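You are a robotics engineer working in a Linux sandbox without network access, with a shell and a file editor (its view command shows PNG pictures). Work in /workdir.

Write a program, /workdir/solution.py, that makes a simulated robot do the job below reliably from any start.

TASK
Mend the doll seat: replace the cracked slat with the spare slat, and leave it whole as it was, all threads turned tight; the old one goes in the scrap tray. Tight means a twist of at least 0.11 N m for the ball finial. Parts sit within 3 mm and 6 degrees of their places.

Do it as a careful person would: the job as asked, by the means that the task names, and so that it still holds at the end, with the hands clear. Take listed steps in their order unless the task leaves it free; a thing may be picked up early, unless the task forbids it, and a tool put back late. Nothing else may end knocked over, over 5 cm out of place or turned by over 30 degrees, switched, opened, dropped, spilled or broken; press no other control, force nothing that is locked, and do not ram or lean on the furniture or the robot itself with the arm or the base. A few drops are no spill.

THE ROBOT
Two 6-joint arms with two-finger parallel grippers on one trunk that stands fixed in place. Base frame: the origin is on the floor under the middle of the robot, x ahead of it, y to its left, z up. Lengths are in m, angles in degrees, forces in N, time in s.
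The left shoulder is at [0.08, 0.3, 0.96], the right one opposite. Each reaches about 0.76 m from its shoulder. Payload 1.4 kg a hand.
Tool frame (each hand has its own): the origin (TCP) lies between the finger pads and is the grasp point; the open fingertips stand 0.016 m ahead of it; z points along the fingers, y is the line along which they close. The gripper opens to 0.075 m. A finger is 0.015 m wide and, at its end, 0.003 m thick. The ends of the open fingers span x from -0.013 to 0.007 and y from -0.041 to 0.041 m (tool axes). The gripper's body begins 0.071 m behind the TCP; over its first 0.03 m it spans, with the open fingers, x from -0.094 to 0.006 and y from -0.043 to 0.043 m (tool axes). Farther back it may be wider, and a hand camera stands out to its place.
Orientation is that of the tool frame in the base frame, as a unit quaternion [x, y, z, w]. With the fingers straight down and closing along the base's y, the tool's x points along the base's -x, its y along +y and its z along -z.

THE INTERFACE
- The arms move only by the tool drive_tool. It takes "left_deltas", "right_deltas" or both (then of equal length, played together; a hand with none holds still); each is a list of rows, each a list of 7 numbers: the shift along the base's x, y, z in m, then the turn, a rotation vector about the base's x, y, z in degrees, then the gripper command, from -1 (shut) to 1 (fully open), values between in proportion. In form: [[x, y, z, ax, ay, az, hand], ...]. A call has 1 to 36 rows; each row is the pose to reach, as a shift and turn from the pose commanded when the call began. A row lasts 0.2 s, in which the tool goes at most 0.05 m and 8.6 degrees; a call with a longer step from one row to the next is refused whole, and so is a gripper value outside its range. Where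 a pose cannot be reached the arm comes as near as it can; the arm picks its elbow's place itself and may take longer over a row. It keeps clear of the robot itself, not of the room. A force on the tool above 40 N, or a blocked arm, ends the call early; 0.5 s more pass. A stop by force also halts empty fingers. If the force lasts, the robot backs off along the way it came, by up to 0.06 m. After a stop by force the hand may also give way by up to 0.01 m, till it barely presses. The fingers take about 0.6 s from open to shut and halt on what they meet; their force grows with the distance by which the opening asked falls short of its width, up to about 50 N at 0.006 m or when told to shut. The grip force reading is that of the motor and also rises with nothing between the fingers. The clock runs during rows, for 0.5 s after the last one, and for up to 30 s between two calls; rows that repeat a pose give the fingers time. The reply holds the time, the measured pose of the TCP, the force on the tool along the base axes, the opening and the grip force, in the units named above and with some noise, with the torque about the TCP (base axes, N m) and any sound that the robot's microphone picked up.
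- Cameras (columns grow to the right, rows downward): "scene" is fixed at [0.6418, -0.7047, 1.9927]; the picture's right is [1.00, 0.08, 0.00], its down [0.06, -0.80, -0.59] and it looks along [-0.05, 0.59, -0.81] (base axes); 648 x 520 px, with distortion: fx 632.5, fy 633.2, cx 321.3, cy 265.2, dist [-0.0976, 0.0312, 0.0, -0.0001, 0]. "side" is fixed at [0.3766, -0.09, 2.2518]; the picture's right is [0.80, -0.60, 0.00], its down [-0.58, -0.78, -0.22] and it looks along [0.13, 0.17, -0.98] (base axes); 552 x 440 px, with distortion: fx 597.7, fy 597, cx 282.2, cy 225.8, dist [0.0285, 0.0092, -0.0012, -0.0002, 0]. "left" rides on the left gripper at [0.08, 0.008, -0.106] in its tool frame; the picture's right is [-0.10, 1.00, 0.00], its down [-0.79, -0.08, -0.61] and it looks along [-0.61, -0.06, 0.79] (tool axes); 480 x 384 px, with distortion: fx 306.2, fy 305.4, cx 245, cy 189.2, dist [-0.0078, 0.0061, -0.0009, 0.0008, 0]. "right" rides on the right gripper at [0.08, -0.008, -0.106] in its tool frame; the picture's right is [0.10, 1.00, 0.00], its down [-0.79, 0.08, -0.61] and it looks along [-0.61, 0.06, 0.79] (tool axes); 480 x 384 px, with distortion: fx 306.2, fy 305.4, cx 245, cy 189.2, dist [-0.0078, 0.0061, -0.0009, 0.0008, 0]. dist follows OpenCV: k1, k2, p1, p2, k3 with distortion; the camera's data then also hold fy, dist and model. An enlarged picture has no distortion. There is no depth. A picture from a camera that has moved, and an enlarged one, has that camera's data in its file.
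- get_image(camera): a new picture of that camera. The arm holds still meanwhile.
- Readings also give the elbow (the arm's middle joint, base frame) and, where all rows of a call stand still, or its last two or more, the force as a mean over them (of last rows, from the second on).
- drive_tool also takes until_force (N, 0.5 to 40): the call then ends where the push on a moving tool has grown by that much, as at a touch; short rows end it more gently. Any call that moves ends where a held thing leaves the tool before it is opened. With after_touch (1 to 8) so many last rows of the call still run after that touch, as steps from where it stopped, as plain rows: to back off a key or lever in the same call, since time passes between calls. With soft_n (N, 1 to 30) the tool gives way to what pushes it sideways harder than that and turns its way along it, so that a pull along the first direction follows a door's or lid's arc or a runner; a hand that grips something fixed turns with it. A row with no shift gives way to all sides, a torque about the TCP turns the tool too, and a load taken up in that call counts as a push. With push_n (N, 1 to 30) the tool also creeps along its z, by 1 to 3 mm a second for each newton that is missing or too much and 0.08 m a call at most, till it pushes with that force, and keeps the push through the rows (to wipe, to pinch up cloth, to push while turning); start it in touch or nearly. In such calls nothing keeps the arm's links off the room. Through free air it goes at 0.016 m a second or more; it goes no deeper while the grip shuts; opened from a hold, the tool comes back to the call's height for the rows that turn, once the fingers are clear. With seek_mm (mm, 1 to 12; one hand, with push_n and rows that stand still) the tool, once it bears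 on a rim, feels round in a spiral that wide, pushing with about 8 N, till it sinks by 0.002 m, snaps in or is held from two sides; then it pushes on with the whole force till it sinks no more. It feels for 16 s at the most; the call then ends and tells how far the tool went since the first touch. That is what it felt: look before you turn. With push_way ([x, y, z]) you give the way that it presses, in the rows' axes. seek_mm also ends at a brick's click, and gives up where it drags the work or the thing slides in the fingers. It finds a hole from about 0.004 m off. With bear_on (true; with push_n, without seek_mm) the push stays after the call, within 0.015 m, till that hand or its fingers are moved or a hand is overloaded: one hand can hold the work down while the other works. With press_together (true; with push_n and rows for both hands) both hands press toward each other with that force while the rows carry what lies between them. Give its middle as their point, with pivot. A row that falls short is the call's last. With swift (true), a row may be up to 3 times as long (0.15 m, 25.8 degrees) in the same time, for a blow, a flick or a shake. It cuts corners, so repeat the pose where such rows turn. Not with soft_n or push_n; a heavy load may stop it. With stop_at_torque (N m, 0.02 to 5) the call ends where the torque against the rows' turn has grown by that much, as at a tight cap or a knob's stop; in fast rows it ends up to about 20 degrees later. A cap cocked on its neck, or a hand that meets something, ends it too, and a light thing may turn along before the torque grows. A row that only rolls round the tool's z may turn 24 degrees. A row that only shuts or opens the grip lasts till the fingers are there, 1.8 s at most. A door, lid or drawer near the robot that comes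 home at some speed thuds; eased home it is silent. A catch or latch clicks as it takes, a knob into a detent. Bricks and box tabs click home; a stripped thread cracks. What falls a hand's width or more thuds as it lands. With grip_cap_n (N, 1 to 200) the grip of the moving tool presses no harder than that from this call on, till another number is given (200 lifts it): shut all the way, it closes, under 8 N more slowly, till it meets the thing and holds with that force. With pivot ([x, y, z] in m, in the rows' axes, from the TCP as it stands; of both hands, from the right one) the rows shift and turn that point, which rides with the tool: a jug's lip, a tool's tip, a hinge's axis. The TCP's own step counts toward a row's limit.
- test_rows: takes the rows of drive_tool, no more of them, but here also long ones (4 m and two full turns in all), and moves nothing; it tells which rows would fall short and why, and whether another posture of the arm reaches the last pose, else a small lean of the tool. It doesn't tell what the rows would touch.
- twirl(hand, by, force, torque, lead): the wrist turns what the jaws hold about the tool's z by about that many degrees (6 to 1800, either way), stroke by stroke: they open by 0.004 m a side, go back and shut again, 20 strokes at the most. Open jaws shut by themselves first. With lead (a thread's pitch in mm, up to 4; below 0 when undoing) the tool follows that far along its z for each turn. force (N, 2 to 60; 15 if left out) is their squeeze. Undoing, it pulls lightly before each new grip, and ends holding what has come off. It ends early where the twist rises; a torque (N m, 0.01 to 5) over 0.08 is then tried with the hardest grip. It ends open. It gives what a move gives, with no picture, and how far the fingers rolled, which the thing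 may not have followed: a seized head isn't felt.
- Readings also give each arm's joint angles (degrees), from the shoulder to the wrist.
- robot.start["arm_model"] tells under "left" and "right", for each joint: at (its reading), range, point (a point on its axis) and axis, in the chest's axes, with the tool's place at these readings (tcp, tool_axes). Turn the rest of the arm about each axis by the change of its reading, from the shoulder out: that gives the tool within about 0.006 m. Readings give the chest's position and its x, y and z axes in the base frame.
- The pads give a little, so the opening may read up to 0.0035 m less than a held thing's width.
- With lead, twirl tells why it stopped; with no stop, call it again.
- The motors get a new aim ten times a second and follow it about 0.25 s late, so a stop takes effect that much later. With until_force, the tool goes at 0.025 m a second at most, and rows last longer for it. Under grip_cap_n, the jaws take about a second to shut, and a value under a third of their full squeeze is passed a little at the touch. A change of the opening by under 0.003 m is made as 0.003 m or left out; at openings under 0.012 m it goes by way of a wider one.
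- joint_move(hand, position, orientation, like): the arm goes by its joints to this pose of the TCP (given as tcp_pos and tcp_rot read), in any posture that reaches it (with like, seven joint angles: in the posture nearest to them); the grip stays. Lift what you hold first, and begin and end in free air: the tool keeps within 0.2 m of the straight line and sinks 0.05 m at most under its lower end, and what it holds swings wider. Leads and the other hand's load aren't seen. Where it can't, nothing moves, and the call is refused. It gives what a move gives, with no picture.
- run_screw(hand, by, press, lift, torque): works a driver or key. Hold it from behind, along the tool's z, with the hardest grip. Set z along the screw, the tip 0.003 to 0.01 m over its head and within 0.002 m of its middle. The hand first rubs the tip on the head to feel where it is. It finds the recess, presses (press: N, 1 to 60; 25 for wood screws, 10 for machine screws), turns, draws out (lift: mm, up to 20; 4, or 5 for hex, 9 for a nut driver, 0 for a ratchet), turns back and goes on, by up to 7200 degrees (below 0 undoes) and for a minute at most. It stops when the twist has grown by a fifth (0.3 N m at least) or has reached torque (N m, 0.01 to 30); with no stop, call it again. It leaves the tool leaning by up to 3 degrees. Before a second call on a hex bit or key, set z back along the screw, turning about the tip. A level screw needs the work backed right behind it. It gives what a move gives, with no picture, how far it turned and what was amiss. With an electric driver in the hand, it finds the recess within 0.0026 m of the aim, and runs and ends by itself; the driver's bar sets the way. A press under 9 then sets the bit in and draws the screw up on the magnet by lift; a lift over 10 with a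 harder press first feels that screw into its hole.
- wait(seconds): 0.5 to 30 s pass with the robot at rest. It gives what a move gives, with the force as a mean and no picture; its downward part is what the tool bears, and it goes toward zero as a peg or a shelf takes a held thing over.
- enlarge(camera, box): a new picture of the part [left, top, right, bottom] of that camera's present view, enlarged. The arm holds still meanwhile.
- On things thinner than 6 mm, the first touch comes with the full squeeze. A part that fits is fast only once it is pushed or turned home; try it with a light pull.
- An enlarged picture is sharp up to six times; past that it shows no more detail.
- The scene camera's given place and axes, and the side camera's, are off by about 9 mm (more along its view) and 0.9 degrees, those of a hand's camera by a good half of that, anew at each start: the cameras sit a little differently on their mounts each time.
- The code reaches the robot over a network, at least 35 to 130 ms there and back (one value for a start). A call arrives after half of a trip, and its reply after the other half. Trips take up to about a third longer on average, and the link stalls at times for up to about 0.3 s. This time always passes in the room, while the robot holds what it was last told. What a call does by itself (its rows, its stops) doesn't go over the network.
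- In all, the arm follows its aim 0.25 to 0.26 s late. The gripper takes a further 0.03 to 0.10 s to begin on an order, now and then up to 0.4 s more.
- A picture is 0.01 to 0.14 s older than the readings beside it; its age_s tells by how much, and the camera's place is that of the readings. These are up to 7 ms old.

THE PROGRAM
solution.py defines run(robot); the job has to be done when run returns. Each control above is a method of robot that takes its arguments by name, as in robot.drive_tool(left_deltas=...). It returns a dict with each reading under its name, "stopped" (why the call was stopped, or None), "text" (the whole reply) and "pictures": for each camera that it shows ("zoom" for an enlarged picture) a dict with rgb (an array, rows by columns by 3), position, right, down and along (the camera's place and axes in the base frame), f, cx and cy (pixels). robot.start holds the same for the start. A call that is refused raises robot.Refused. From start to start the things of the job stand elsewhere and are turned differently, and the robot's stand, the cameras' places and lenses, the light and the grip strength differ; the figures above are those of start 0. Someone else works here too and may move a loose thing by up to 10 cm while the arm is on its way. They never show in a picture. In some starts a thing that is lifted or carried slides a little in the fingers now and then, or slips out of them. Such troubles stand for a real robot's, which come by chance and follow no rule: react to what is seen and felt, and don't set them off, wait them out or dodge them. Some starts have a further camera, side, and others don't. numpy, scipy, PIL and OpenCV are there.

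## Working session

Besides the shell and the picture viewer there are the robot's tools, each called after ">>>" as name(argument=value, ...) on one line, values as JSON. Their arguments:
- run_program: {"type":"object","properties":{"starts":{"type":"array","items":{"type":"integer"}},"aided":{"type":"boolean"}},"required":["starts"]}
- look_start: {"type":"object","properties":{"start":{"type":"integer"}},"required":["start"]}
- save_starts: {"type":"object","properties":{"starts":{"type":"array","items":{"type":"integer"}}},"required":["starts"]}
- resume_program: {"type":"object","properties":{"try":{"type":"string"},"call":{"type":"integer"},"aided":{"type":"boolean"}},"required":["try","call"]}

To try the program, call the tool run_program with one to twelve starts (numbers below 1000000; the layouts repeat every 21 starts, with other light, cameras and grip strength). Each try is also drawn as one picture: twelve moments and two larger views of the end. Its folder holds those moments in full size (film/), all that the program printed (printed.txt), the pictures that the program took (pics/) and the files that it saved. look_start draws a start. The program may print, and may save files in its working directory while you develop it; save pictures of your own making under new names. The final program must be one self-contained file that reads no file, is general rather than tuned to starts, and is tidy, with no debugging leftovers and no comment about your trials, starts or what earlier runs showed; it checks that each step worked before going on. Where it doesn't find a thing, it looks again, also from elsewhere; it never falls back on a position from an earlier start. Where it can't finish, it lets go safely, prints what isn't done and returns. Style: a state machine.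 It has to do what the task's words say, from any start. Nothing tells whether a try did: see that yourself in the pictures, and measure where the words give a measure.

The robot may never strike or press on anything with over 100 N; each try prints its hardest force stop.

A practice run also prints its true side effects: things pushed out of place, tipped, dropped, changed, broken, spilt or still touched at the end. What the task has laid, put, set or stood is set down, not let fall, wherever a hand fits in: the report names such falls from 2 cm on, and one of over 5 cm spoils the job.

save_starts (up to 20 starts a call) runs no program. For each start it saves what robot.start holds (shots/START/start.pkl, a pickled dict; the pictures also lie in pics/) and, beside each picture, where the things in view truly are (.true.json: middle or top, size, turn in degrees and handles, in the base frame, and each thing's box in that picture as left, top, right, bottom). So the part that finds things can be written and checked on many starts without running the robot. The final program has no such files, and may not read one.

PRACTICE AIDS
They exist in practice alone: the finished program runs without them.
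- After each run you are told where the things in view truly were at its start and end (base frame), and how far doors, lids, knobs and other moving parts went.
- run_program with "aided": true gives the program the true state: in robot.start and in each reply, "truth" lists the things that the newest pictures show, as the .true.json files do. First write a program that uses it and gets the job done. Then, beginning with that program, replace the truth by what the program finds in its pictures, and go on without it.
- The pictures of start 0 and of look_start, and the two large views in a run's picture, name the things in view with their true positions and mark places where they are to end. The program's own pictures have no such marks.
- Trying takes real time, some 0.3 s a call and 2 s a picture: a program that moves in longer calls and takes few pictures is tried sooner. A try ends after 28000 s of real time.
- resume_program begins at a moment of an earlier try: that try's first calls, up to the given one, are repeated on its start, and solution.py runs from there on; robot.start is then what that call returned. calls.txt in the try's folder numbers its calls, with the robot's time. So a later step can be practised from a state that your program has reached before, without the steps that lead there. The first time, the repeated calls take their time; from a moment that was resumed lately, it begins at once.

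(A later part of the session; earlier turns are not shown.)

View /workdir/v/a.png

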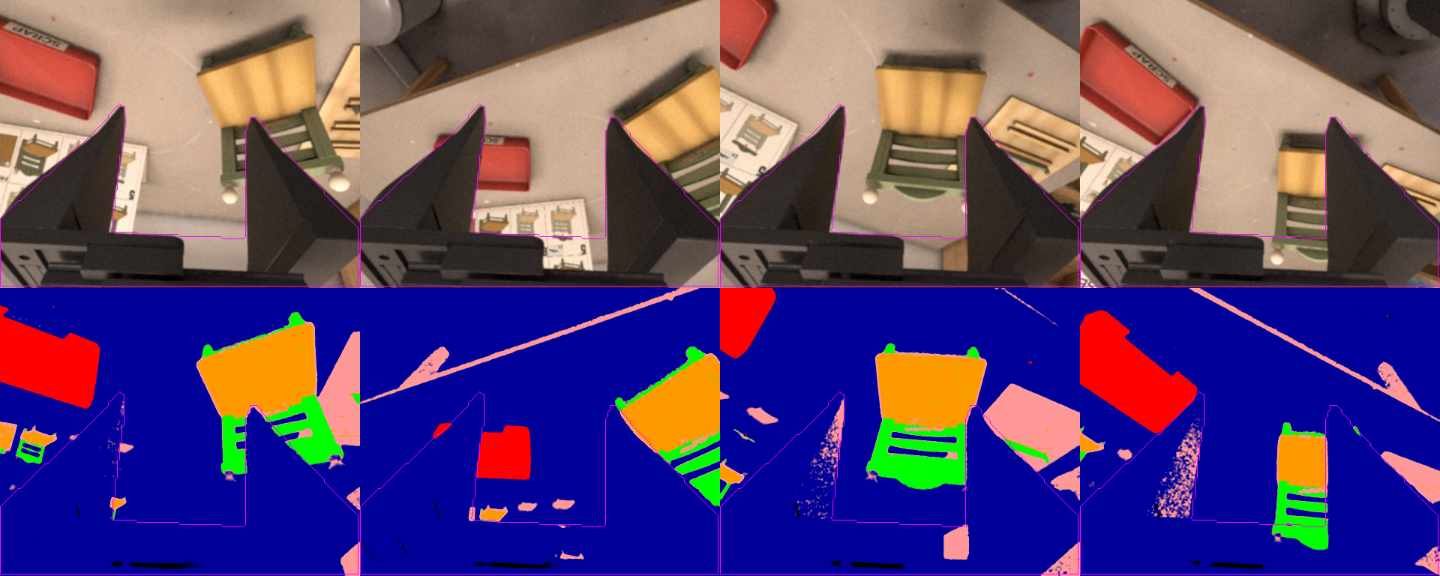

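```bash
cd /workdir/dev; wc -l p*.py dims.py; cat p5_scene.py
```

```text
   111 p1_geom.py
    75 p2_shapes.py
   354 p3_vision.py
   405 p4_arm.py
   532 p5_scene.py
   803 p6_work.py
   342 p7_job.py
    15 plot.py
     7 pm.py
    63 dims.py
  2707 total


# ---------------------------------------------------------------- the things on the table

PITCH, THREAD = 1.0 * MM, 6.1 * MM
BALL, BALL_RADIUS = np.array([0, 0, 0.0191]), 0.0119
STAND_TOP, RIDGE_TOP, PLATE_TOP, POST_TOP, STUD_TOP = 0.009, 0.021, 0.064, 0.166, 0.189
TABLE_END = -0.2    # along the slat stand, from its middle
SEAT_TOP = TABLE + 0.211
SEAT_MIDDLE = np.array([0, -0.059, 0])
TIPS = np.array([0, 0, 0.0165])
UPSIDE_DOWN = shift(z=0.034) @ turn(x=180)

SEATED, PARKED, HELD, SCRAPPED = "seated", "parked", "held", "scrapped"
STANDING, LYING = spread(2, 2, 0.2, 0.5, 0.2, 2), spread(2, 2, 2, 2, 2, 2)
GRIPPED, SLIDING = spread(1, 0.5, 1, 1, 1.5, 1), spread(2, 0.5, 2, 1, 3, 1)


def top_grips(*choices):
    """Grips on a bar's faces from either end, each given by mm back from the middle, mm up from the foot, and pitch."""
    return [turn(z=sense) @ shift(-back * MM, 0, up * MM) @ fingers_down(0, pitch)
            for back, up, pitch in choices for sense in (0, 180)]


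def under_grips(*choices):
    """The like from below, for the hand that takes a bar over from the other."""
    return [turn(x=180) @ grip for grip in top_grips(*[(-ahead, -up, pitch) for ahead, up, pitch in choices])]


def edge_grips(depth, up, aheads):
    """Grips across the edges of a bar that lies on its face; the fingertips' places on it are given in mm."""
    tips = shift(0, depth * MM, up * MM) @ turn(x=90)
    return [turn(z=sense) @ tips @ turn(z=yaw) @ shift(ahead * MM) @ turn(x=lean) @ fingers_down(0, pitch) @ shift(*-TIPS)
            for lean, pitch, ahead, yaw, sense in product((0, 13, -13), (15, 0, 30, 42), aheads, (0, 180), (0, 180))]


def ball_grip(yaw, pitch, depth=0.009):
    """A grip on a finial with the fingertips this far past the middle of its ball."""
    return shift(*BALL) @ fingers_down(yaw, pitch) @ shift(0.001, 0, depth - 0.016)


def about_ball(middle, rest):
    """The pose of a finial that is turned like this frame and has the middle of its ball at this point."""
    return pose(middle, rest[:3, :3]) @ shift(*-BALL)


def directions(step):
    """Frames whose z axes point all ways, about this many degrees apart."""
    return [turn(z=yaw) @ turn(y=lean) for lean in range(0, 181, step)
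            for yaw in np.linspace(0, 360, int(360 / step * np.sin(lean * DEG)) + 1, endpoint=False)]


@dataclass(eq=False)
class Kind:
    """What the parts of one sort have in common."""

    shape: list
    width: float            # between the pads, held by its faces
    girth: float            # the same, held by its edges
    lying: np.ndarray       # its pose on a surface when it has fallen over
    entry: float            # the height on the seat at which it engages
    reach: float            # from its middle to where it engages
    offsets: list = ()      # in mm, away from the camera and to its left: where to try in turn
    lead: np.ndarray = None     # how it is cocked on its way in
    grips: list = ()
    under: list = ()
    edges: list = ()


SLATS = Kind(back_slat(), width=0.008, girth=0.0195, lying=shift(z=0.004) @ turn(x=90) @ shift(z=-0.017),
             entry=POST_TOP, reach=0.062,
             offsets=[(0, 0), (0, 0), (0, 0.5), (0, -0.5), (0, 0), (0, 0.9), (0, -0.9)],
             lead=shift(-1 * MM, 0, 3 * MM) @ turn(y=2.6),
             grips=top_grips((22, 29, 15), (16, 31, 20), (22, 32.5, 15), (16, 33, 20), (12, 33, 30), (20, 32, 0)),
             under=under_grips((35, 10, 20), (45, 10, 0), (-35, 10, 20)), edges=edge_grips(-0.5, 18.3, (-32, 38)))
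RAILS = Kind(top_rail(), width=0.022, girth=0.014, lying=shift(z=0.011) @ turn(x=90) @ shift(z=-0.0165),
             entry=STUD_TOP, reach=0.072,
             offsets=[(0, 0), (-1, 0), (1, 0), (0, 0.8), (0, -0.8), (0, 0), (-2, 0), (2, 0)], lead=np.eye(4),
             grips=top_grips((35, 19.5, 10), (35, 19.5, 20), (30, 19.5, 30)),
             under=under_grips((40, 0, 10), (50, 0, 0), (-40, 0, 20)), edges=edge_grips(4, 7, (-64, 58)))
FINIALS = Kind(ball_finial(), width=0.0238, girth=0.031, lying=shift(z=BALL_RADIUS) @ turn(y=77) @ shift(*-BALL),
               entry=STUD_TOP, reach=0.0)
END_GRIPS = top_grips((0, 32, 0), (-20, 32, 0), (-40, 32, 0), (-40, 33, -6), (-46, 32, -3), (-40, 33, -12),
                      (-45, 33, -24), (-45, 33, -36))
SEAT_GRIPS = top_grips((2, 20, 10), (2, 20, 20), (2, 20, 0))


def upright(frame):
    return tilt(frame) < 30


def by_edges(grip):
    return abs(grip[2, 1]) > 0.7


class Missing(Trouble):
    """A thing is not where it was."""

    def __init__(self, thing, where="to be seen"):
        super().__init__(f"the {thing.name} is not {where}")
        self.thing = thing


class Thing(Body):
    """Something that stands on the table."""

    def __init__(self, name, shape, local, sigma=None):
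        super().__init__(local, shape, sigma=sigma)
        self.name, self.status, self.known = name, PARKED, False
        self.last_seen, self.stray = np.zeros(2), np.inf

    def may_be_at(self, points):
        """Whether the thing, while it is lost, can have got to these points."""
        return np.linalg.norm(points[..., :2] - self.last_seen, axis=-1) < self.stray


class Part(Thing):
    """A piece that comes off the seat."""

    def __init__(self, name, kind, home):
        super().__init__(name, kind.shape, home)
        self.kind, self.home = kind, home
        self.undone, self.tight = 0.0, True
        self.unsure = False     # whether it takes a close look to tell how it lies

    @property
    def homes(self):
        """Its place in the seat, one and the other way round."""
        return self.home, self.home @ turn(z=180)

    @property
    def lodgings(self):
        """The poses in the seat, level or askew, in which it may come to rest when it is let go."""
        if self.kind is FINIALS:
            return [raised(self.home, rise) for rise in (THREAD, THREAD / 3)]
        rises = np.arange(0, self.kind.entry - self.home[2, 3] + 4 * MM, 11.4 * MM)
        return [raised(self.home, (one + other) / 2) @ turn(y=(one - other) / (2 * self.kind.reach) / DEG)
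                for one, other in product(rises, rises) if abs(one - other) < 0.036]

    @property
    def at_home(self):
        return self.status == SEATED and abs(self.local[2, 3] - self.home[2, 3]) < 3 * MM

    @property
    def landmark(self):
        """What has to show in a picture for the part's place to be sure."""
        return self.parent if self.status == SEATED else self

    @property
    def grip(self):
        """The tool's pose on the part while it is held."""
        return inverse(self.local)

    def width(self, grip):
        return self.kind.girth if by_edges(grip) else self.kind.width

    def course(self, home):
        """The two ends of its way in or out, given the lower one."""
        return [home, raised(home, STUD_TOP - self.home[2, 3])]

    def hang(self, status, parent, sigma):
        """Leave the part where it is, but let it go with another body from now on."""
        self.status, self.known = status, True
        self.place(self.world if parent is None else inverse(parent.world) @ self.world, parent, sigma)


class Scene:
    """Where everything is, kept up to date from the hands' cameras."""

    def __init__(self, arms):
        self.arms = arms
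        self.seat = Thing("seat", FRAME, on_table(0, 0), spread(3, 3, 0.1, 0.1, 0.1, 2))
        self.stand = Thing("slat stand", STAND, on_table(0, 0), spread(1, 1, 0.1, 0.1, 0.1, 0.5))
        self.tray = Thing("scrap tray", TRAY, on_table(0, 0), spread(3, 3, 0.1, 0.1, 0.1, 1.5))
        self.slats = [Part(f"{name} slat", SLATS, shift(z=PLATE_TOP + 0.034 * level))
                      for level, name in enumerate(("lowest", "middle", "top"))]
        self.rail = Part("top rail", RAILS, shift(z=POST_TOP))
        self.finials = [Part(f"{name} finial", FINIALS, shift(x, 0, 0.180))
                        for name, x in (("right", -0.072), ("left", 0.072))]
        for part in (*self.slats, self.rail, *self.finials):
            self.put_home(part)
        self.spare = Part("spare slat", SLATS, self.slats[0].home)
        self.parts = [*self.slats, self.rail, *self.finials, self.spare]
        self.work_place = None
        self.leeway = 0.0       # how much of the generous room that is kept round the forearm may be given up

    @property
    def things(self):
        """Everything whose place is known, but for what has been scrapped."""
        return [thing for thing in (self.seat, self.stand, self.tray, *self.parts)
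                if thing.known and getattr(thing.parent, "known", True) and thing.status != SCRAPPED]

    @property
    def lost(self):
        return [thing for thing in (self.stand, self.seat, self.tray, *self.parts) if not thing.known]

    def group(self, root):
        return [root] + [part for part in self.parts if part.parent is root]

    def held(self, arm):
        return [part for part in self.parts if part.parent is arm.body]

    def on_seat(self, part):
        return inverse(self.seat.world) @ part.world

    def engaged(self, part):
        """Whether the part is in its grooves or on its studs."""
        frame = self.on_seat(part)
        inline = np.linalg.norm(frame[:2, 3] - part.home[:2, 3]) < 0.02 and upright(frame)
        return inline and -5 * MM < frame[2, 3] - part.home[2, 3] and frame[2, 3] < STUD_TOP + 3 * MM

    def put_home(self, part, height=None):
        """Note that the part is in the seat: in its place, or at this height over it."""
        part.status, part.known = SEATED, True
        local = part.home if height is None else raised(part.home, height - part.home[2, 3])
        rise = 2.0 if part.kind is FINIALS else 0.5
        part.place(local, self.seat, spread(0.3, 0.3, rise, 0.3, 0.3, 0.3))

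    def on_stand(self, frame):
        x, y = carry(inverse(self.stand.world), frame[:3, 3])[:2]
        return abs(x) < 0.11 and abs(y) < 0.14

    def put_aside(self, part):
        """Note that the part stands or lies where it is."""
        frame, on_stand = part.world, self.on_stand(part.world)
        level = on_table(*frame[:2, 3], heading(frame)) @ shift(z=STAND_TOP * on_stand)
        stands = upright(frame) and abs(frame[2, 3] - level[2, 3]) < 0.012
        if stands:
            part.place(level)
        part.hang(PARKED, self.stand if on_stand else None, STANDING if stands else LYING)
        part.unsure = part.kind is FINIALS and not stands

    def lose(self, thing):
        """Note that the thing has to be looked for: near its last place, and farther afield each time."""
        if not thing.known:
            thing.stray += 0.07
            return
        for arm in self.arms:
            arm.body.place(arm.tool)
        if thing in self.parts:
            thing.hang(PARKED, None, LYING)
        thing.known, thing.last_seen, thing.stray = False, thing.world[:2, 3], 0.2

    def clearance(self, tool, opening, load=(), ignore=()):
        """The gap that the hand at this pose, with its (part, grip) load, leaves to everything else."""
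        pieces = hand_bodies(tool, opening)
        lowest = min(carry(piece.world, solid.points)[:, 2].min() for piece in pieces for solid in piece.shape)
        skipped = [part for part, _ in load] + list(ignore)
        pieces += [Body(inverse(grip), part.shape, pieces[0]) for part, grip in load]
        others = [thing for thing in self.things if thing not in skipped] + [Body(self.stand.world, OFF_TABLE)]
        return min(0.04 if lowest > TABLE - 2 * MM else lowest - TABLE,
                   clearance(pieces, [Body(np.eye(4), TRUNK), *others]),
                   clearance([Body(tool, FOREARM)], others) + self.leeway)

    # ---- keeping track

    @staticmethod
    def best_fit(trials, bodies, target, enough=2.0, rate=None, lead=0.0):
        """Run trials, each of which sets up and gives a fit, and keep the one that suits the target best.

        The first one starts with a lead over the others."""
        before, best = [(body, body.local) for body in bodies], None
        for trial in trials:
            for body, local in before:
                body.local = local
            fit = trial()
            found, expected = fit.support(*target)
            score = rate(found, expected) if rate else fit.score(target) + 0.3 * fit.score()
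            if best is None or score > best[0]:
                best = score + lead * (best is None), fit, found, expected, [body.local for body in bodies]
            if found >= enough * expected and best[1] is fit:
                break
        for body, local in zip(bodies, best[4]):
            body.local = local
        return best[1:4]

    def look(self, arm, target, details=(), blur=8.0, loose=None):
        """Fit the hand and the things to a new picture, and to enlargements round (body, point, zoom) details.

        A loose part is one that may have swivelled between the pads."""
        shot, things, hand = arm.shoot(), self.things, arm.body
        for other in self.arms:
            other.body.sigma = None
        edge_on = target.status == HELD     # a bar that is held out shows where it is, but hardly how it is turned
        hand.place(arm.tool, sigma=spread(5, 5, 5, 0.1, 0.1, 0.1) if edge_on else arm.uncertainty())
        for thing in things:
            if thing.status == PARKED:
                thing.expected = thing.local
        views, bodies = [shot.view(hand)], things + [hand]
        for other in self.arms:
            views[0].screens += [] if other is arm else hand_bodies(other.tool, other.opening)
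        before = [body.local for body in bodies]

        def trial(x, y, width):
            hand.local = hand.expected @ shift(x, y)
            return Fit(views, things, width)

        def swivel(gripped, angle):
            loose.place(shift(z=0.008) @ turn(y=angle) @ shift(z=-0.008) @ gripped, hand, SLIDING)
            return Fit(views, things, 5.0)

        starts = [(0, 0, blur), (0, 0, 4.0), (0, 0, 24.0)]
        starts += [(0.012 * x, 0.012 * y, 10.0) for x, y in ((0, 1), (0, -1), (1, 0), (-1, 0))]
        fit, found, expected = self.best_fit([partial(trial, *start) for start in starts], bodies,
                                             self.group(target), 0.75)
        if expected >= 12 and found < 0.45 * expected and fit.score(self.group(target)) < 5:
            show(fit, self, arm)  # dev
            for body, local in zip(bodies, before):
                body.local = local
            raise Missing(target)
        if loose:
            swivels = [partial(swivel, loose.local, angle) for angle in (0, 6, -6, 12, -12, 20, -20)]
            self.best_fit(swivels, bodies, [loose], lead=1.5)
            loose.expected = loose.local
        if details:
            boxes = [views[0].box(carry(body.world, point), zoom) for body, point, zoom in details]
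            fit = Fit(views + [arm.shoot(box).view(hand) for box in boxes], things, 5.0)
        arm.believe(hand.world, shot.angles)
        if target is self.seat:
            self.recentre(arm, shot.angles)
        show(fit, self, arm)  # dev
        return fit

    def orient(self, finial, fit):
        """If the held finial does not suit these pictures, find which way it points."""
        found, expected = fit.support(finial)
        if found >= 0.65 * expected:
            return
        hand, gripped = finial.parent, finial.local

        def trial(rest):
            finial.place(about_ball(carry(gripped, BALL), gripped @ rest), hand, spread(3, 3, 3, 10, 10, 1))
            return Fit(fit.views, [finial], 9.0)

        hand.sigma = None
        _, best, out_of = self.best_fit([partial(trial, rest) for rest in directions(30)], [finial], [finial])
        note("orient", found, expected, best, out_of, mmdeg(gap(gripped, finial.local)))  # dev
        finial.place(finial.local if best / out_of > found / expected + 0.15 else gripped, hand, GRIPPED)

    def gauge(self, bar, fit):
        """Note how far down in the seat these pictures show a slat or the rail."""
        def trial(frame):
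            bar.place(frame, self.seat, spread(1, 1, 3, 1, 2, 1))
            return Fit(fit.views, fit.bodies, 9.0)

        trials = [partial(trial, frame) for frame in bar.lodgings]
        _, found, expected = self.best_fit(trials, fit.free, [bar], 0.85)
        note("gauge", bar.name, found, expected, mmdeg(gap(bar.home, bar.local))); tr(self.arms[0].link, bar.name[-4:], "back")  # dev
        if found < 0.5 * expected:
            raise Missing(bar, "in its place")
        if bar.local[2, 3] - bar.home[2, 3] > 3.5 * MM:
            raise Trouble(f"the {bar.name} has stuck short of its place")
        self.put_home(bar)

    def recentre(self, arm, angles):
        """The hand and the seat can drift together unseen: draw both a little toward where the joints have the hand."""
        hand = arm.body.world
        arm.forget(0.15)
        x, y, *_, yaw = gap(hand, arm.forward(angles)[0])
        move = shift(*hand[:2, 3] + (x, y)) @ turn(z=yaw / DEG) @ shift(*-hand[:2, 3])
        arm.body.local, self.seat.local = move @ hand, move @ self.seat.local
        arm.believe(arm.body.world, angles)

    def apart(self, part, fit):
        """The held part's pose on the seat by these pictures, allowing that the seat may have been lifted along."""
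        seat, hand = self.seat, part.parent
        before = [(body, body.local, body.sigma) for body in (*self.group(seat), hand, part)]
        seat.place(seat.local, sigma=spread(6, 6, 6, 4, 4, 3))
        hand.sigma = None
        Fit(fit.views, self.group(seat) + [part], 10.0)
        result = self.on_seat(part)
        for body, local, sigma in before:
            body.local, body.sigma = local, sigma
        return result

    # ---- searching

    def views(self, shots):
        """These pictures, each hung on a tool of its own that carries what the hand holds."""
        views = [shot.view(shot.tool()) for shot in shots]
        for shot, view in zip(shots, views):
            view.screens += [Body(part.local, part.shape, view.camera.parent) for part in self.held(shot.arm)]
        return views

    def resting(self):
        return [thing for thing in self.things if thing.status != HELD]

    def may_rest(self, part, frame):
        """Whether the part in this pose would be borne by the table or a thing on it, and take up no other's room."""
        others = [other for other in self.resting() if other is not part] + [Body(self.seat.world, UNDER_SEAT)]
        height = min(carry(frame, solid.points)[:, 2].min() for solid in part.shape) - TABLE
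        apart = clearance([Body(frame, part.shape)], others)
        over_table = carry(inverse(self.stand.world), frame[:3, 3])[0] > TABLE_END
        twin = any(np.linalg.norm(other.world[:3, 3] - frame[:3, 3]) < 0.01 for other in others if other in self.parts)
        return over_table and not twin and height > -6 * MM and apart > -4 * MM and min(height, apart) < 0.015

    def settle(self, root, views, options, sigma, least, share):
        """Try a thing at these (pose, view) options; gives the best fit, if enough of the thing's edges show in it."""
        group, usual, small = self.group(root), root.sigma, root in self.parts
        shown = group + self.resting()
        bodies = shown + [view.camera.parent for view in views]
        before = [body.local for body in bodies]

        def trial(frame, view):
            root.place(frame, sigma=sigma)
            fit = Fit([view], shown, 8.0 if small else 16.0)
            if not small:
                return fit
            return Fit([other for other in views if other is view or other.shows(root.world[:3, 3])], shown, 9.0)

        def rate(found, expected):
            return found - 0.7 * expected if found >= least and self.may_rest(root, root.world) else -np.inf

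        trials = [partial(trial, *option) for option in options]
        fit, found, expected = self.best_fit(trials, bodies, group, rate=rate if small else None)
        note("find", root.name, found, expected, len(fit.views), (root.world[:3, 3] * 1e3).round(), round(tilt(root.world)), round(heading(root.world)))  # dev
        root.known = found >= max(least, share * expected) and (not small or self.may_rest(root, root.world))
        if not root.known:
            for body, local in zip(bodies, before):
                body.local = local
        root.place(root.local, sigma=usual)
        return fit if root.known else None

    def likely(self, root, views, rests, count):
        """The (pose, view) options that suit the colours best, for a thing that rests like one of these frames."""
        options, others, last = [], self.resting(), root.local
        for root.local in rests:
            options += [(*guess, view) for view in views
                        for guess in guesses(view, root, self.group(root), others, root.may_be_at, 3)]
        root.local = last
        taken = Body(self.seat.world, UNDER_SEAT if self.seat.known else ())
        options = [option for option in options if clearance([Body(option[1], root.shape)], [taken]) > -6 * MM]
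        return [option[1:] for option in sorted(options, key=lambda option: -option[0])[:count]]

    def find(self, thing, shots):
        """Search these pictures for the seat, the stand or the tray; tells whether it is there."""
        views = self.views(shots)
        options = self.likely(thing, views, [on_table(0, 0)], 8)
        fit = self.settle(thing, views, options, spread(25, 25, 0.1, 0.1, 0.1, 12), 50, 0.6)
        if fit:
            shot = shots[views.index(fit.views[0])]
            shot.arm.believe(fit.views[0].camera.parent.world, shot.angles)
        return thing.known

    def find_part(self, part, shots):
        """Search these pictures for a part that is back in the seat, or stands or lies somewhere."""
        views, former = self.views(shots), part.world
        if self.find_in_seat(part, views):
            return True
        if part.kind is FINIALS:
            options = self.ball_options(part, views)
        else:
            floors = [on_table(0, 0) @ shift(z=height) for height in (0, STAND_TOP, RIDGE_TOP, PLATE_TOP)]
            options = self.likely(part, views, floors[:2], 4)
            options += self.likely(part, views, [floor @ part.kind.lying for floor in floors[:1] + floors[2:]], 8)
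        if options and self.settle(part, views, options, spread(8, 8, 8, 8, 8, 8), 20, 0.65):
            if part.world[:3, 0] @ former[:3, 0] < 0:   # both ends look alike: keep them as they were
                part.place(part.world @ turn(z=180))
            self.put_aside(part)
            part.unsure = part.kind is FINIALS
        return part.known

    def find_in_seat(self, part, views):
        home = self.seat.world @ part.home
        taken = any(other.status == SEATED and other.home is part.home for other in self.parts)
        if taken or not part.may_be_at(home[:3, 3]):
            return False
        nearest = min(views, key=lambda view: np.linalg.norm(view.project(home[:3, 3]) - view.middle))
        options = [(self.seat.world @ frame, nearest) for frame in part.lodgings]
        if self.settle(part, views, options, spread(1, 1, 4, 1, 2, 1), 20, 0.7):
            self.put_home(part, max(part.home[2, 3], self.on_seat(part)[2, 3]))
            if part.kind is FINIALS:
                part.undone, part.tight = min(part.local[2, 3] - part.home[2, 3], THREAD), False
        return part.known

    def ball_options(self, finial, views):
        """(pose, view) options for a finial that stands or lies where several pictures show something round."""
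        def on_plate(points):
            return np.linalg.norm(points - carry(self.seat.world, SEAT_MIDDLE + [0, 0, PLATE_TOP]), axis=-1) < 0.1

        def on_table_top(points):
            return finial.may_be_at(points) & (carry(inverse(self.stand.world), points)[..., 0] > TABLE_END)

        floors = (STAND_TOP / 2, on_table_top), (PLATE_TOP, on_plate)
        balls = [(*guess, view) for view in views for floor, allowed in floors
                 for guess in ball_guesses(view, self.resting(), BALL_RADIUS, TABLE + floor + BALL_RADIUS, allowed, 3)
                 if guess[0] > 0]

        def backing(option):
            agreed = {view: score for score, ball, view in balls[::-1] if np.linalg.norm(ball - option[1]) < 0.015}
            return option[0] + sum(sorted(agreed.values())[-3:])

        distinct = []
        for _, ball, view in sorted(balls, key=backing, reverse=True):
            if all(np.linalg.norm(ball - other) > 0.025 for other, _ in distinct):
                distinct.append((ball, view))
        rests = [np.eye(4), turn(y=180)]
        rests += [turn(z=yaw) @ turn(y=lean) for lean, step in ((77, 45), (130, 90)) for yaw in range(0, 360, step)]
        return [(about_ball(ball, rest), view) for ball, view in distinct[:3] for rest in rests]

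    def adjust(self, shots, blur):
        """Make the arms' errors and the places of the large things agree with all these pictures."""
        roots, sightings = [thing for thing in (self.seat, self.stand, self.tray) if thing.known], []
        for shot in shots:
            tool, before = shot.tool(), [(thing, thing.local) for thing in self.things]
            fit = Fit([shot.view(tool)], self.things, blur)
            for root in roots:
                found, expected = fit.support(*self.group(root))
                if found >= max(40, 0.65 * expected):
                    sightings.append((shot, root, inverse(root.world) @ tool.world))
            for thing, local in before:
                thing.local = local
        arms, frames = list(dict.fromkeys(shot.arm for shot in shots)), [root.local for root in roots]

        def misfit(values):
            errors, moves = values[:9 * len(arms)].reshape(-1, 9), values[9 * len(arms):].reshape(-1, 3)
            for arm, error in zip(arms, errors):
                error = arm.likely_errors @ error
                arm.error, arm.offset = error[:6], error[6:]
            for root, frame, (x, y, yaw) in zip(roots, frames, moves):
                root.local = frame @ shift(0.03 * x, 0.03 * y) @ turn(z=6 * yaw)
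            return np.concatenate([values] + [gap(shot.arm.forward(shot.angles)[0], root.world @ tool)
                                              / spread(3, 3, 3, 0.6, 0.6, 0.6) for shot, root, tool in sightings])

        unknowns = np.zeros(9 * len(arms) + 3 * len(roots))
        result = least_squares(misfit, unknowns, loss="soft_l1", f_scale=2, max_nfev=12)
        misfit(result.x)
        covariance = np.linalg.inv(result.jac.T @ result.jac)
        for at, arm in zip(range(0, 99, 9), arms):
            arm.doubt = arm.likely_errors @ covariance[at:at + 9, at:at + 9] @ arm.likely_errors.T
            arm.usual = arm.error, arm.offset
        note("adjust", len(sightings), round(result.cost, 1))  # dev
```

```bash
cd /workdir/dev; cat t79.py; grep -n "def scrap_tray" -A25 dims.py; grep -n "VIEWS" -B1 -A6 p7_job.py | head -120
```

```text
exec(open('/workdir/dev/rp.py').read())
run,n=A[0],int(A[1])
j=load(f'/workdir/runs/{run}/cp_{n}.pkl');S,T=pickle.load(open(f'/workdir/runs/{run}/shots_{n}.pkl','rb'));sc=j.scene
shots=[Shot(getattr(j,s).arm,a,o,p) for s,a,o,p in S];right=[s for s in shots if s.arm is j.right.arm]
if not j.right.arm.calibrated: j.right.arm.calibrate(right)
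print(j.right.arm.neutral,[t for t in T if 'tray' in t['name']][:1])
V=sc.views(right)
for v in V:
    print([(round(g[0],2),(g[1][:2,3]*1e3).round(),round(heading(g[1]))) for g in guesses(v,sc.tray,[sc.tray],sc.resting(),sc.tray.may_be_at,3)])
mont([cv2.resize(draw(None,v,1,m),(360,288)) for m in (0,1) for v in V[:4]],'/workdir/v/a.png',4)
39:def scrap_tray():
40-    solids = [block((-100, 100), (-75, 75), (0, 4), RED)]
41-    for side in (-1, 1):
42-        solids += [block((side * 97, side * 100), (-75, 75), (0, 35), RED),
43-                   block((-100, 100), (side * 72, side * 75), (0, 35), RED)]
44-    return solids
45-
46-
47-def finger(side):
48-    """One finger in tool axes, with its pad at y = 0."""
49-    sections = [(16.5, -6, 3.5), (-8, -25, 8), (-36, -49, 15.5), (-48, -68, 19), (-55, -95, 21), (-72, -95, 25)]
50-    rings = [[(x, side * y, z) for x in (back, 7) for y in (-0.3, thickness)] for z, back, thickness in sections]
51-    return [Solid(lower + upper, HAND) for lower, upper in zip(rings, rings[1:])]
52-
53-
54-FRAME, STAND, TRAY = seat_frame(), slat_stand(), scrap_tray()
55-FINGERS = {side: finger(side) for side in (-1, 1)}
56-PALM = [block((-94, 9), (-45, 45), (-110, -64), HAND)]
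57-WRIST = [block((9, 70), (-20, 20), (-130, -112), HAND), block((70, 106), (-27, 27), (-136, -97), HAND),
58-         turned([(32, -110), (32, -135)], HAND, x=-44, sides=8), turned([(62, -135), (62, -215)], HAND, x=-44, sides=8)]
59-FOREARM = [turned([(85, -130), (85, -215)], HAND, x=-44, sides=12)]
60-UNDER_SEAT = [block((-80, 80), (-129, 11), (0, 58), WOOD)]
61-TRUNK = [block((-100, 140), (-450, 450), (840, 920), HAND)]
62-OFF_TABLE = [block((-300, -170), (170, 600), (0, 500), UNKNOWN)]     # past the table's end, seen from the slat stand
63-
5-# Where the hands look from: bearing and distance from the shoulder, height, heading of the camera.
6:LEFT_VIEWS = [(40, 0.34, 0.98, 0), (38, 0.33, 1.02, -95), (20, 0.28, 1.03, -55), (-20, 0.27, 1.03, 0),
7-              (-15, 0.30, 1.02, 95), (20, 0.36, 1.02, 110)]
8:MORE_LEFT_VIEWS = [(35, 0.42, 1.03, 60), (30, 0.50, 1.05, -70), (5, 0.42, 1.05, 10), (-20, 0.50, 1.05, 80),
9-                   (-35, 0.38, 1.03, -20), (-30, 0.33, 1.0, -130)]
10:RIGHT_VIEWS = [(30, 0.42, 1.0, 10), (20, 0.36, 1.0, 0), (35, 0.42, 1.0, 30), (15, 0.38, 1.0, 50)]
11:MORE_RIGHT_VIEWS = [(5, 0.42, 1.05, -10), (40, 0.48, 1.05, 70), (45, 0.48, 1.05, -20)]
12-LEFT_REST, RIGHT_REST = (40, 0.34, 1.0, 0), (0, 0.3, 1.0, 0)
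13-MOST_FAILURES, MOST_VISITS = 5, 12
14-
15-
16-def pick(options, choice):
17-    """One of the first few options, another for each new attempt; None if there are none."""
--
139-        more = self.attempt > 0 or not first
140:        left = self.left.tour(LEFT_VIEWS + MORE_LEFT_VIEWS * more)
141-        self.left.rest()
142:        right = self.right.tour(RIGHT_VIEWS + MORE_RIGHT_VIEWS * (self.attempt > 0))
143-        self.right.rest()
144-        dumpshots(self, left + right)  # dev
145-        for shots in (left, right):
146-            if first and not shots[0].arm.calibrated:
147-                shots[0].arm.calibrate(shots)
148-        seat_lost = not scene.seat.known
```

```bash
cd /workdir/dev; cat p7_job.py; cat rp.py
```

```text
# ---------------------------------------------------------------- the job

# Where the hands look from: bearing and distance from the shoulder, height, heading of the camera.
LEFT_VIEWS = [(40, 0.34, 0.98, 0), (38, 0.33, 1.02, -95), (20, 0.28, 1.03, -55), (-20, 0.27, 1.03, 0),
              (-15, 0.30, 1.02, 95), (20, 0.36, 1.02, 110)]
MORE_LEFT_VIEWS = [(35, 0.42, 1.03, 60), (30, 0.50, 1.05, -70), (5, 0.42, 1.05, 10), (-20, 0.50, 1.05, 80),
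                   (-35, 0.38, 1.03, -20), (-30, 0.33, 1.0, -130)]
RIGHT_VIEWS = [(30, 0.42, 1.0, 10), (20, 0.36, 1.0, 0), (35, 0.42, 1.0, 30), (15, 0.38, 1.0, 50)]
MORE_RIGHT_VIEWS = [(5, 0.42, 1.05, -10), (40, 0.48, 1.05, 70), (45, 0.48, 1.05, -20)]
LEFT_REST, RIGHT_REST = (40, 0.34, 1.0, 0), (0, 0.3, 1.0, 0)
MOST_FAILURES, MOST_VISITS = 5, 12


def pick(options, choice):
    """One of the first few options, another for each new attempt; None if there are none."""
    options = list(islice(options, choice + 1))
    return options[choice % len(options)] if options else None


class Job:
    """The state machine: what is known of the parts decides which state comes next."""

    def __init__(self, robot):
        self.link = Link(robot)
        left, right = Arm(self.link, "left"), Arm(self.link, "right")
        self.scene = Scene([left, right])
        self.left, self.right = Worker(left, self.scene, LEFT_REST), Worker(right, self.scene, RIGHT_REST)
        self.cracked = self.seat_place = None
        self.upset = self.inspected = False
        self.failures, self.visits, self.attempt = Counter(), Counter(), 0

    def run(self):
        while (step := self.next_step()) and self.failures[step] < MOST_FAILURES and self.visits[step] < MOST_VISITS:
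            if stop_here(self, step): return  # dev
            self.perform(step)
        if step:
            self.give_up()
        left_over = self.left_over()
        print("Not done: " + "; ".join(left_over) if left_over else "Done: the seat is mended.")

    def perform(self, step):
        """Go through one state; trouble in it leads to recover, and then to another attempt."""
        state, *arguments = step
        self.attempt = self.failures[step]
        self.scene.leeway = 6 * MM * self.attempt
        self.visits[step] += 1
        try:
            state(*arguments)
            del self.failures[step]
        except (Trouble, ValueError) as trouble:
            print(f"{state.__name__}: {trouble}")
            log("TROUBLE", NOW[0], state.__name__, repr(trouble)[:150], [f.name for f in traceback.extract_tb(trouble.__traceback__)][1:])  # dev
            self.failures[step] += 1
            self.upset = True
            if isinstance(trouble, Missing) and trouble.thing.status != HELD:
                self.scene.lose(trouble.thing)

    def next_step(self):
        """The state that is due, with the part that it is about; None once all is done."""
        scene = self.scene
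        if self.upset:
            return self.recover,
        if scene.lost:
            return self.search, scene.lost[0]
        if self.cracked is None:
            return self.find_crack,
        for worker in (self.left, self.right):
            if worker.load:
                return self.state_for_load(worker), worker.load
        if scene.work_place is None:
            return self.draw_near,
        for bar in (*scene.slats, scene.rail):
            fallen = bar.status == PARKED and not upright(bar.world)
            if fallen and not scene.spare.at_home and not self.failures[self.fetch, bar]:
                return self.fetch, bar
        if self.cracked.status != SCRAPPED:
            for part in [*self.in_the_way(), self.cracked]:
                if part.status == SEATED:
                    return self.remove, part
            return self.fetch, self.cracked
        if to_do := self.to_do():
            part, seated = to_do[0], [other for other in self.order() if other.status == SEATED]
            if part.kind is FINIALS:
                return self.tighten if part in seated else self.fetch, part
            return (self.remove, seated[-1]) if seated and seated[-1] in to_do else (self.fetch, part)
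        if self.displaced():
            return self.put_back,
        return None if self.inspected else (self.inspect,)

    def state_for_load(self, worker):
        """What is to be done with the part in this hand."""
        part = worker.load
        if worker is self.right:
            return self.scrap if part is self.cracked else self.hand_over
        if part.kind is not FINIALS and by_edges(part.grip):
            return self.hand_over if worker.offers(part.grip) else self.park
        if part is self.cracked:
            return self.hand_over
        due = self.cracked.status == SCRAPPED and part is self.to_do()[0]
        return self.fit if due and worker.home_for(part) is not None else self.park

    def order(self):
        """The parts of the mended seat in the order in which they go in."""
        scene = self.scene
        slats = [scene.spare if slat is self.cracked else slat for slat in scene.slats]
        return [*slats, scene.rail, *scene.finials[::-1]]

    def to_do(self):
        """The same, from the first that is not yet in its place."""
        return list(dropwhile(lambda part: part.at_home and part.tight, self.order()))

    def in_the_way(self):
        """The parts that must come off before the cracked slat, in that order."""
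        scene = self.scene
        return [*scene.finials, scene.rail, *scene.slats[:scene.slats.index(self.cracked):-1]]

    def displaced(self):
        """Whether the seat stands well off the place where it was found."""
        miss = gap(self.scene.seat.world @ shift(*SEAT_MIDDLE), self.seat_place @ shift(*SEAT_MIDDLE))
        return np.linalg.norm(miss[:2]) > 0.028 or abs(miss[5]) > 16 * DEG

    def left_over(self):
        """What is not done, in words."""
        if self.cracked is None:
            return ["the cracked slat has not been found, so the seat is as it was"]
        parts = [part for part in self.scene.parts if part is not self.cracked]
        return (["the cracked slat is not in the scrap tray"] * (self.cracked.status != SCRAPPED)
                + [f"the {part.name} is not in its place" for part in parts if not part.at_home]
                + [f"the {part.name} is not tight" for part in parts if not part.tight]
                + ["the seat is not back where it stood"] * bool(self.displaced()))

    # ---- states

    def search(self, _):
        """Look over the table with both hands for whatever has no known place; from more sides on a new attempt."""
        scene, first = self.scene, self.seat_place is None
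        more = self.attempt > 0 or not first
        left = self.left.tour(LEFT_VIEWS + MORE_LEFT_VIEWS * more)
        self.left.rest()
        right = self.right.tour(RIGHT_VIEWS + MORE_RIGHT_VIEWS * (self.attempt > 0))
        self.right.rest()
        dumpshots(self, left + right)  # dev
        for shots in (left, right):
            if first and not shots[0].arm.calibrated:
                shots[0].arm.calibrate(shots)
        seat_lost = not scene.seat.known
        for thing, shots in ((scene.stand, left), (scene.seat, left), (scene.tray, right)):
            if not thing.known and not scene.find(thing, shots if first and not more else left + right):
                raise Missing(thing)
        if scene.stand.world[:2, 1] @ (scene.stand.world[:2, 3] - self.left.arm.chain.points[0][:2]) < 0:
            scene.stand.place(scene.stand.local @ turn(z=180), sigma=scene.stand.sigma)
        if first:
            for blur in (20.0, 10.0):
                scene.adjust(left + right, blur)
            scene.finials.sort(key=lambda part: np.linalg.norm(part.world[:3, 3] - self.left.arm.chain.points[0]))
            self.seat_place = scene.seat.world
            scene.spare.place(scene.stand.world)
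            scene.spare.last_seen, scene.spare.stray = scene.stand.world[:2, 3], 0.16
        elif seat_lost:
            scene.work_place = None
        for part in scene.lost:
            if not scene.find_part(part, left + right):
                raise Missing(part)

    def find_crack(self):
        """See which slat has a line across its face."""
        scene = self.scene
        view = self.left.face_seat(self.attempt).views[-1]
        scores = [blemish(view, slat) for slat in scene.slats]
        note("crack", np.array(scores))  # dev
        if max(scores) < (3 - 0.4 * self.attempt) * sorted(scores)[-2]:
            raise Trouble("no slat is plainly cracked")
        self.cracked = scene.slats[int(np.argmax(scores))]
        self.cracked.name, scene.spare.home = "cracked slat", self.cracked.home

    def draw_near(self):
        """Bring the seat within easy reach."""
        scene = self.scene
        place = self.left.work_place()
        if scene.rail.at_home and not np.allclose(place, scene.seat.world):
            self.left.slide_seat(place)
        scene.work_place = scene.seat.world

    def remove(self, part):
        """Take a part off the seat."""
        if part.kind is FINIALS:
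            self.left.unscrew(part)
        else:
            grip = pick(self.left.seat_grips(part, part.home), self.attempt)
            if grip is None:
                raise Trouble(f"the {part.name} is out of reach")
            self.left.take(part, grip)
        self.left.draw_out(part)

    def park(self, part):
        """Set the part in the left hand aside."""
        place = pick(self.left.free_places(part), 3 * self.attempt)
        if place is None:
            raise Trouble(f"there is no room for the {part.name}")
        note("place", mmdeg(gap(np.eye(4), inverse(self.scene.stand.world) @ place)))  # dev
        self.left.set_down(part, place)

    def fetch(self, part):
        """Pick a part up from the table, by a grip that serves for the next step if there is one."""
        if part.unsure:
            self.left.examine(part)
        left, right, frame = self.left, self.right, part.world
        good, makeshift = left.table_grips(part, frame)
        options = [*product([left], good), *product([left], makeshift)]
        if part.kind is not FINIALS and not upright(frame):
            good, makeshift = right.table_grips(part, frame)
            options = [*product([right], good + makeshift * (part is self.cracked)), *options]
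        elif part is self.cracked:
            options = [*product([right], part.kind.grips), *options]
        option = pick((option for option in options if option[0].lifts(part, option[1], frame)), self.attempt)
        if option is None:
            raise Trouble(f"the {part.name} is out of reach")
        worker, grip = option
        note("fetch by", worker.arm.side, mmdeg(gap(fingers_down(), grip)))  # dev
        if worker is right:
            left.rest()
        worker.take(part, grip)
        worker.lift()

    def fit(self, part):
        """Put the part in the left hand into the seat."""
        home = self.left.home_for(part)
        if part.kind is FINIALS:
            self.left.perch(part, home)
            self.left.start_thread(part)
        else:
            self.left.enter(part, home)
            self.left.slide_home(part, home)
            self.scene.gauge(part, self.left.face_seat(self.attempt))

    def tighten(self, finial):
        self.left.screw(finial)

    def hand_over(self, part):
        """Pass a slat or the rail, held flat between the shoulders, to the other hand."""
        giver, taker = (self.left, self.right) if self.left.load else (self.right, self.left)
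        giver.focus = part
        giver.fly(self.meeting(part, giver, taker)[0] @ part.grip)
        giver.measure(part)
        taker.take_over(part, self.meeting(part, giver, taker)[1])
        giver.withdraw()
        taker.measure(part)
        taker.arm.forget(1.0)

    def meeting(self, part, giver, taker):
        """A pose of the part, over the table if that can be, and a grip on it for the hand that takes it."""
        if taker is self.right:
            grips = part.kind.under + [grip @ shift(z=0.012) for grip in part.kind.edges[:16] if taker.offers(grip)]
        else:
            grips = taker.table_grips(part, np.eye(4))[0] + part.kind.grips
        hand = hand_bodies(part.grip, part.width(part.grip) + 2 * MARGIN)
        grips = [grip for grip in grips if grip[0, 0] * part.grip[0, 0] > 0
                 and clearance(hand_bodies(grip, part.width(grip) + 2 * MARGIN), hand) > 6 * MM]
        between = (self.scene.seat.world[:2, 3] + self.scene.tray.world[:2, 3]) / 2
        spots = [share * between + (1 - share) * np.array([0.4, 0]) for share in (0.7, 0.35, 0)]
        slants = product((0, 20, 35), (0, 15, -15)) if by_edges(part.grip) else [(0, 0)]
        frames = [shift(*spot, 1.1) @ turn(z=yaw) @ turn(y=-pitch) @ turn(x=roll)
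                  for (pitch, roll), spot, yaw in product(slants, spots, (0, 15, -15))]

        def squared(grip):
            """The part turned so that both cameras look ahead along it, and each hand comes from its own side."""
            sense = turn(z=180 * (grip[0, 0] > 0))
            leftward = (sense @ (grip - part.grip))[:3, 2] * (1 if taker is self.right else -1)
            return turn(x=-np.arctan2(leftward[2], leftward[1]) / DEG) @ sense

        def ease(option):
            frame, grip = option
            tools = (giver, frame @ part.grip), (taker, frame @ grip)
            if min(tilt(tool) for _, tool in tools) < 70:
                return -90.0
            return min(EASY, *(worker.arm.ease(tool @ shift(z=-back)) for worker, tool in tools for back in (0, 0.08)))

        options = [(frame @ squared(grip), grip) for grip in grips for frame in frames]
        best = next((option for option in options if ease(option) >= EASY), None)
        best = best or max(options, key=ease, default=None)
        if best is None or ease(best) < 3:
            raise Trouble(f"the hands find no way to pass the {part.name}")
        return best

    def scrap(self, slat):
        """Set the cracked slat down in the tray."""
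        self.right.lay_in_tray(slat)
        self.right.rest()

    def put_back(self):
        """Slide the seat back to where it was found."""
        self.left.slide_seat(self.seat_place)

    def inspect(self):
        """See that every part is down in its place, and take the hands clear."""
        for part in self.order():
            part.place(part.home, part.parent, spread(1, 1, 3, 1, 1, 1))
        fit = self.left.face_seat(self.attempt)
        note("inspect", [(part.name[:6], *fit.support(part), float(mmdeg(gap(part.home, part.local))[2])) for part in self.order()])  # dev
        for part in self.order():
            found, expected = fit.support(part)
            if found < 0.4 * expected - 4 or part.local[2, 3] - part.home[2, 3] > 4.5 * MM:
                raise Missing(part, "in its place")
            self.scene.put_home(part)
        self.left.rest()
        self.inspected = True

    def recover(self):
        """After trouble: see what the hands still hold, and get them clear of the seat and of each other."""
        scene = self.scene
        for worker in (self.left, self.right):
            if worker.load:
                worker.arm.close(HARD)
                if worker.has_slipped():
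                    scene.lose(worker.load)
            if not worker.load:
                worker.withdraw()
                worker.arm.forget(1.0)
        part = self.left.load
        if part and scene.engaged(part):
            self.left.focus = scene.seat
            if self.attempt < 2:
                self.left.measure(part)
                self.left.draw_out(part)
            else:
                self.left.let_go(part, partial(scene.put_home, height=scene.on_seat(part)[2, 3]))
        self.upset = False

    def give_up(self):
        """Set down whatever the hands hold and take them clear."""
        for worker, state in ((self.left, self.park), (self.right, self.scrap)):
            self.perform((self.recover,))
            for last_resort in (state, worker.lower_and_open):
                if worker.load:
                    self.perform((last_resort, worker.load))
        self.perform((self.recover,))


def run(robot):
    Job(robot).run()
import sys;A=sys.argv[1:];sys.argv=sys.argv[:1]
exec(open('/workdir/dev/t25.py').read())
import glob,os,json
from mont import mont
os.chdir('/tmp')
def picture(run,call):
    L=[l.split() for l in open(f'/workdir/runs/{run}/calls.txt')];C=[int(l[0]) for l in L if l[-1] in('get_image','enlarge')]
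    P=sorted((f for f in glob.glob(f'/workdir/runs/{run}/pics/*.png') if not f.split('/')[-1].startswith('000')),key=lambda f:int(f.split('/')[-1].split('_')[0]))
    assert len(P)==len(C),(len(P),len(C))
    f=P[C.index(call)];d=json.load(open(f[:-3]+'json'));d['rgb']=cv2.imread(f)[...,::-1].copy();return d
def show(*a): pass
def log(*a): print(*a)
```

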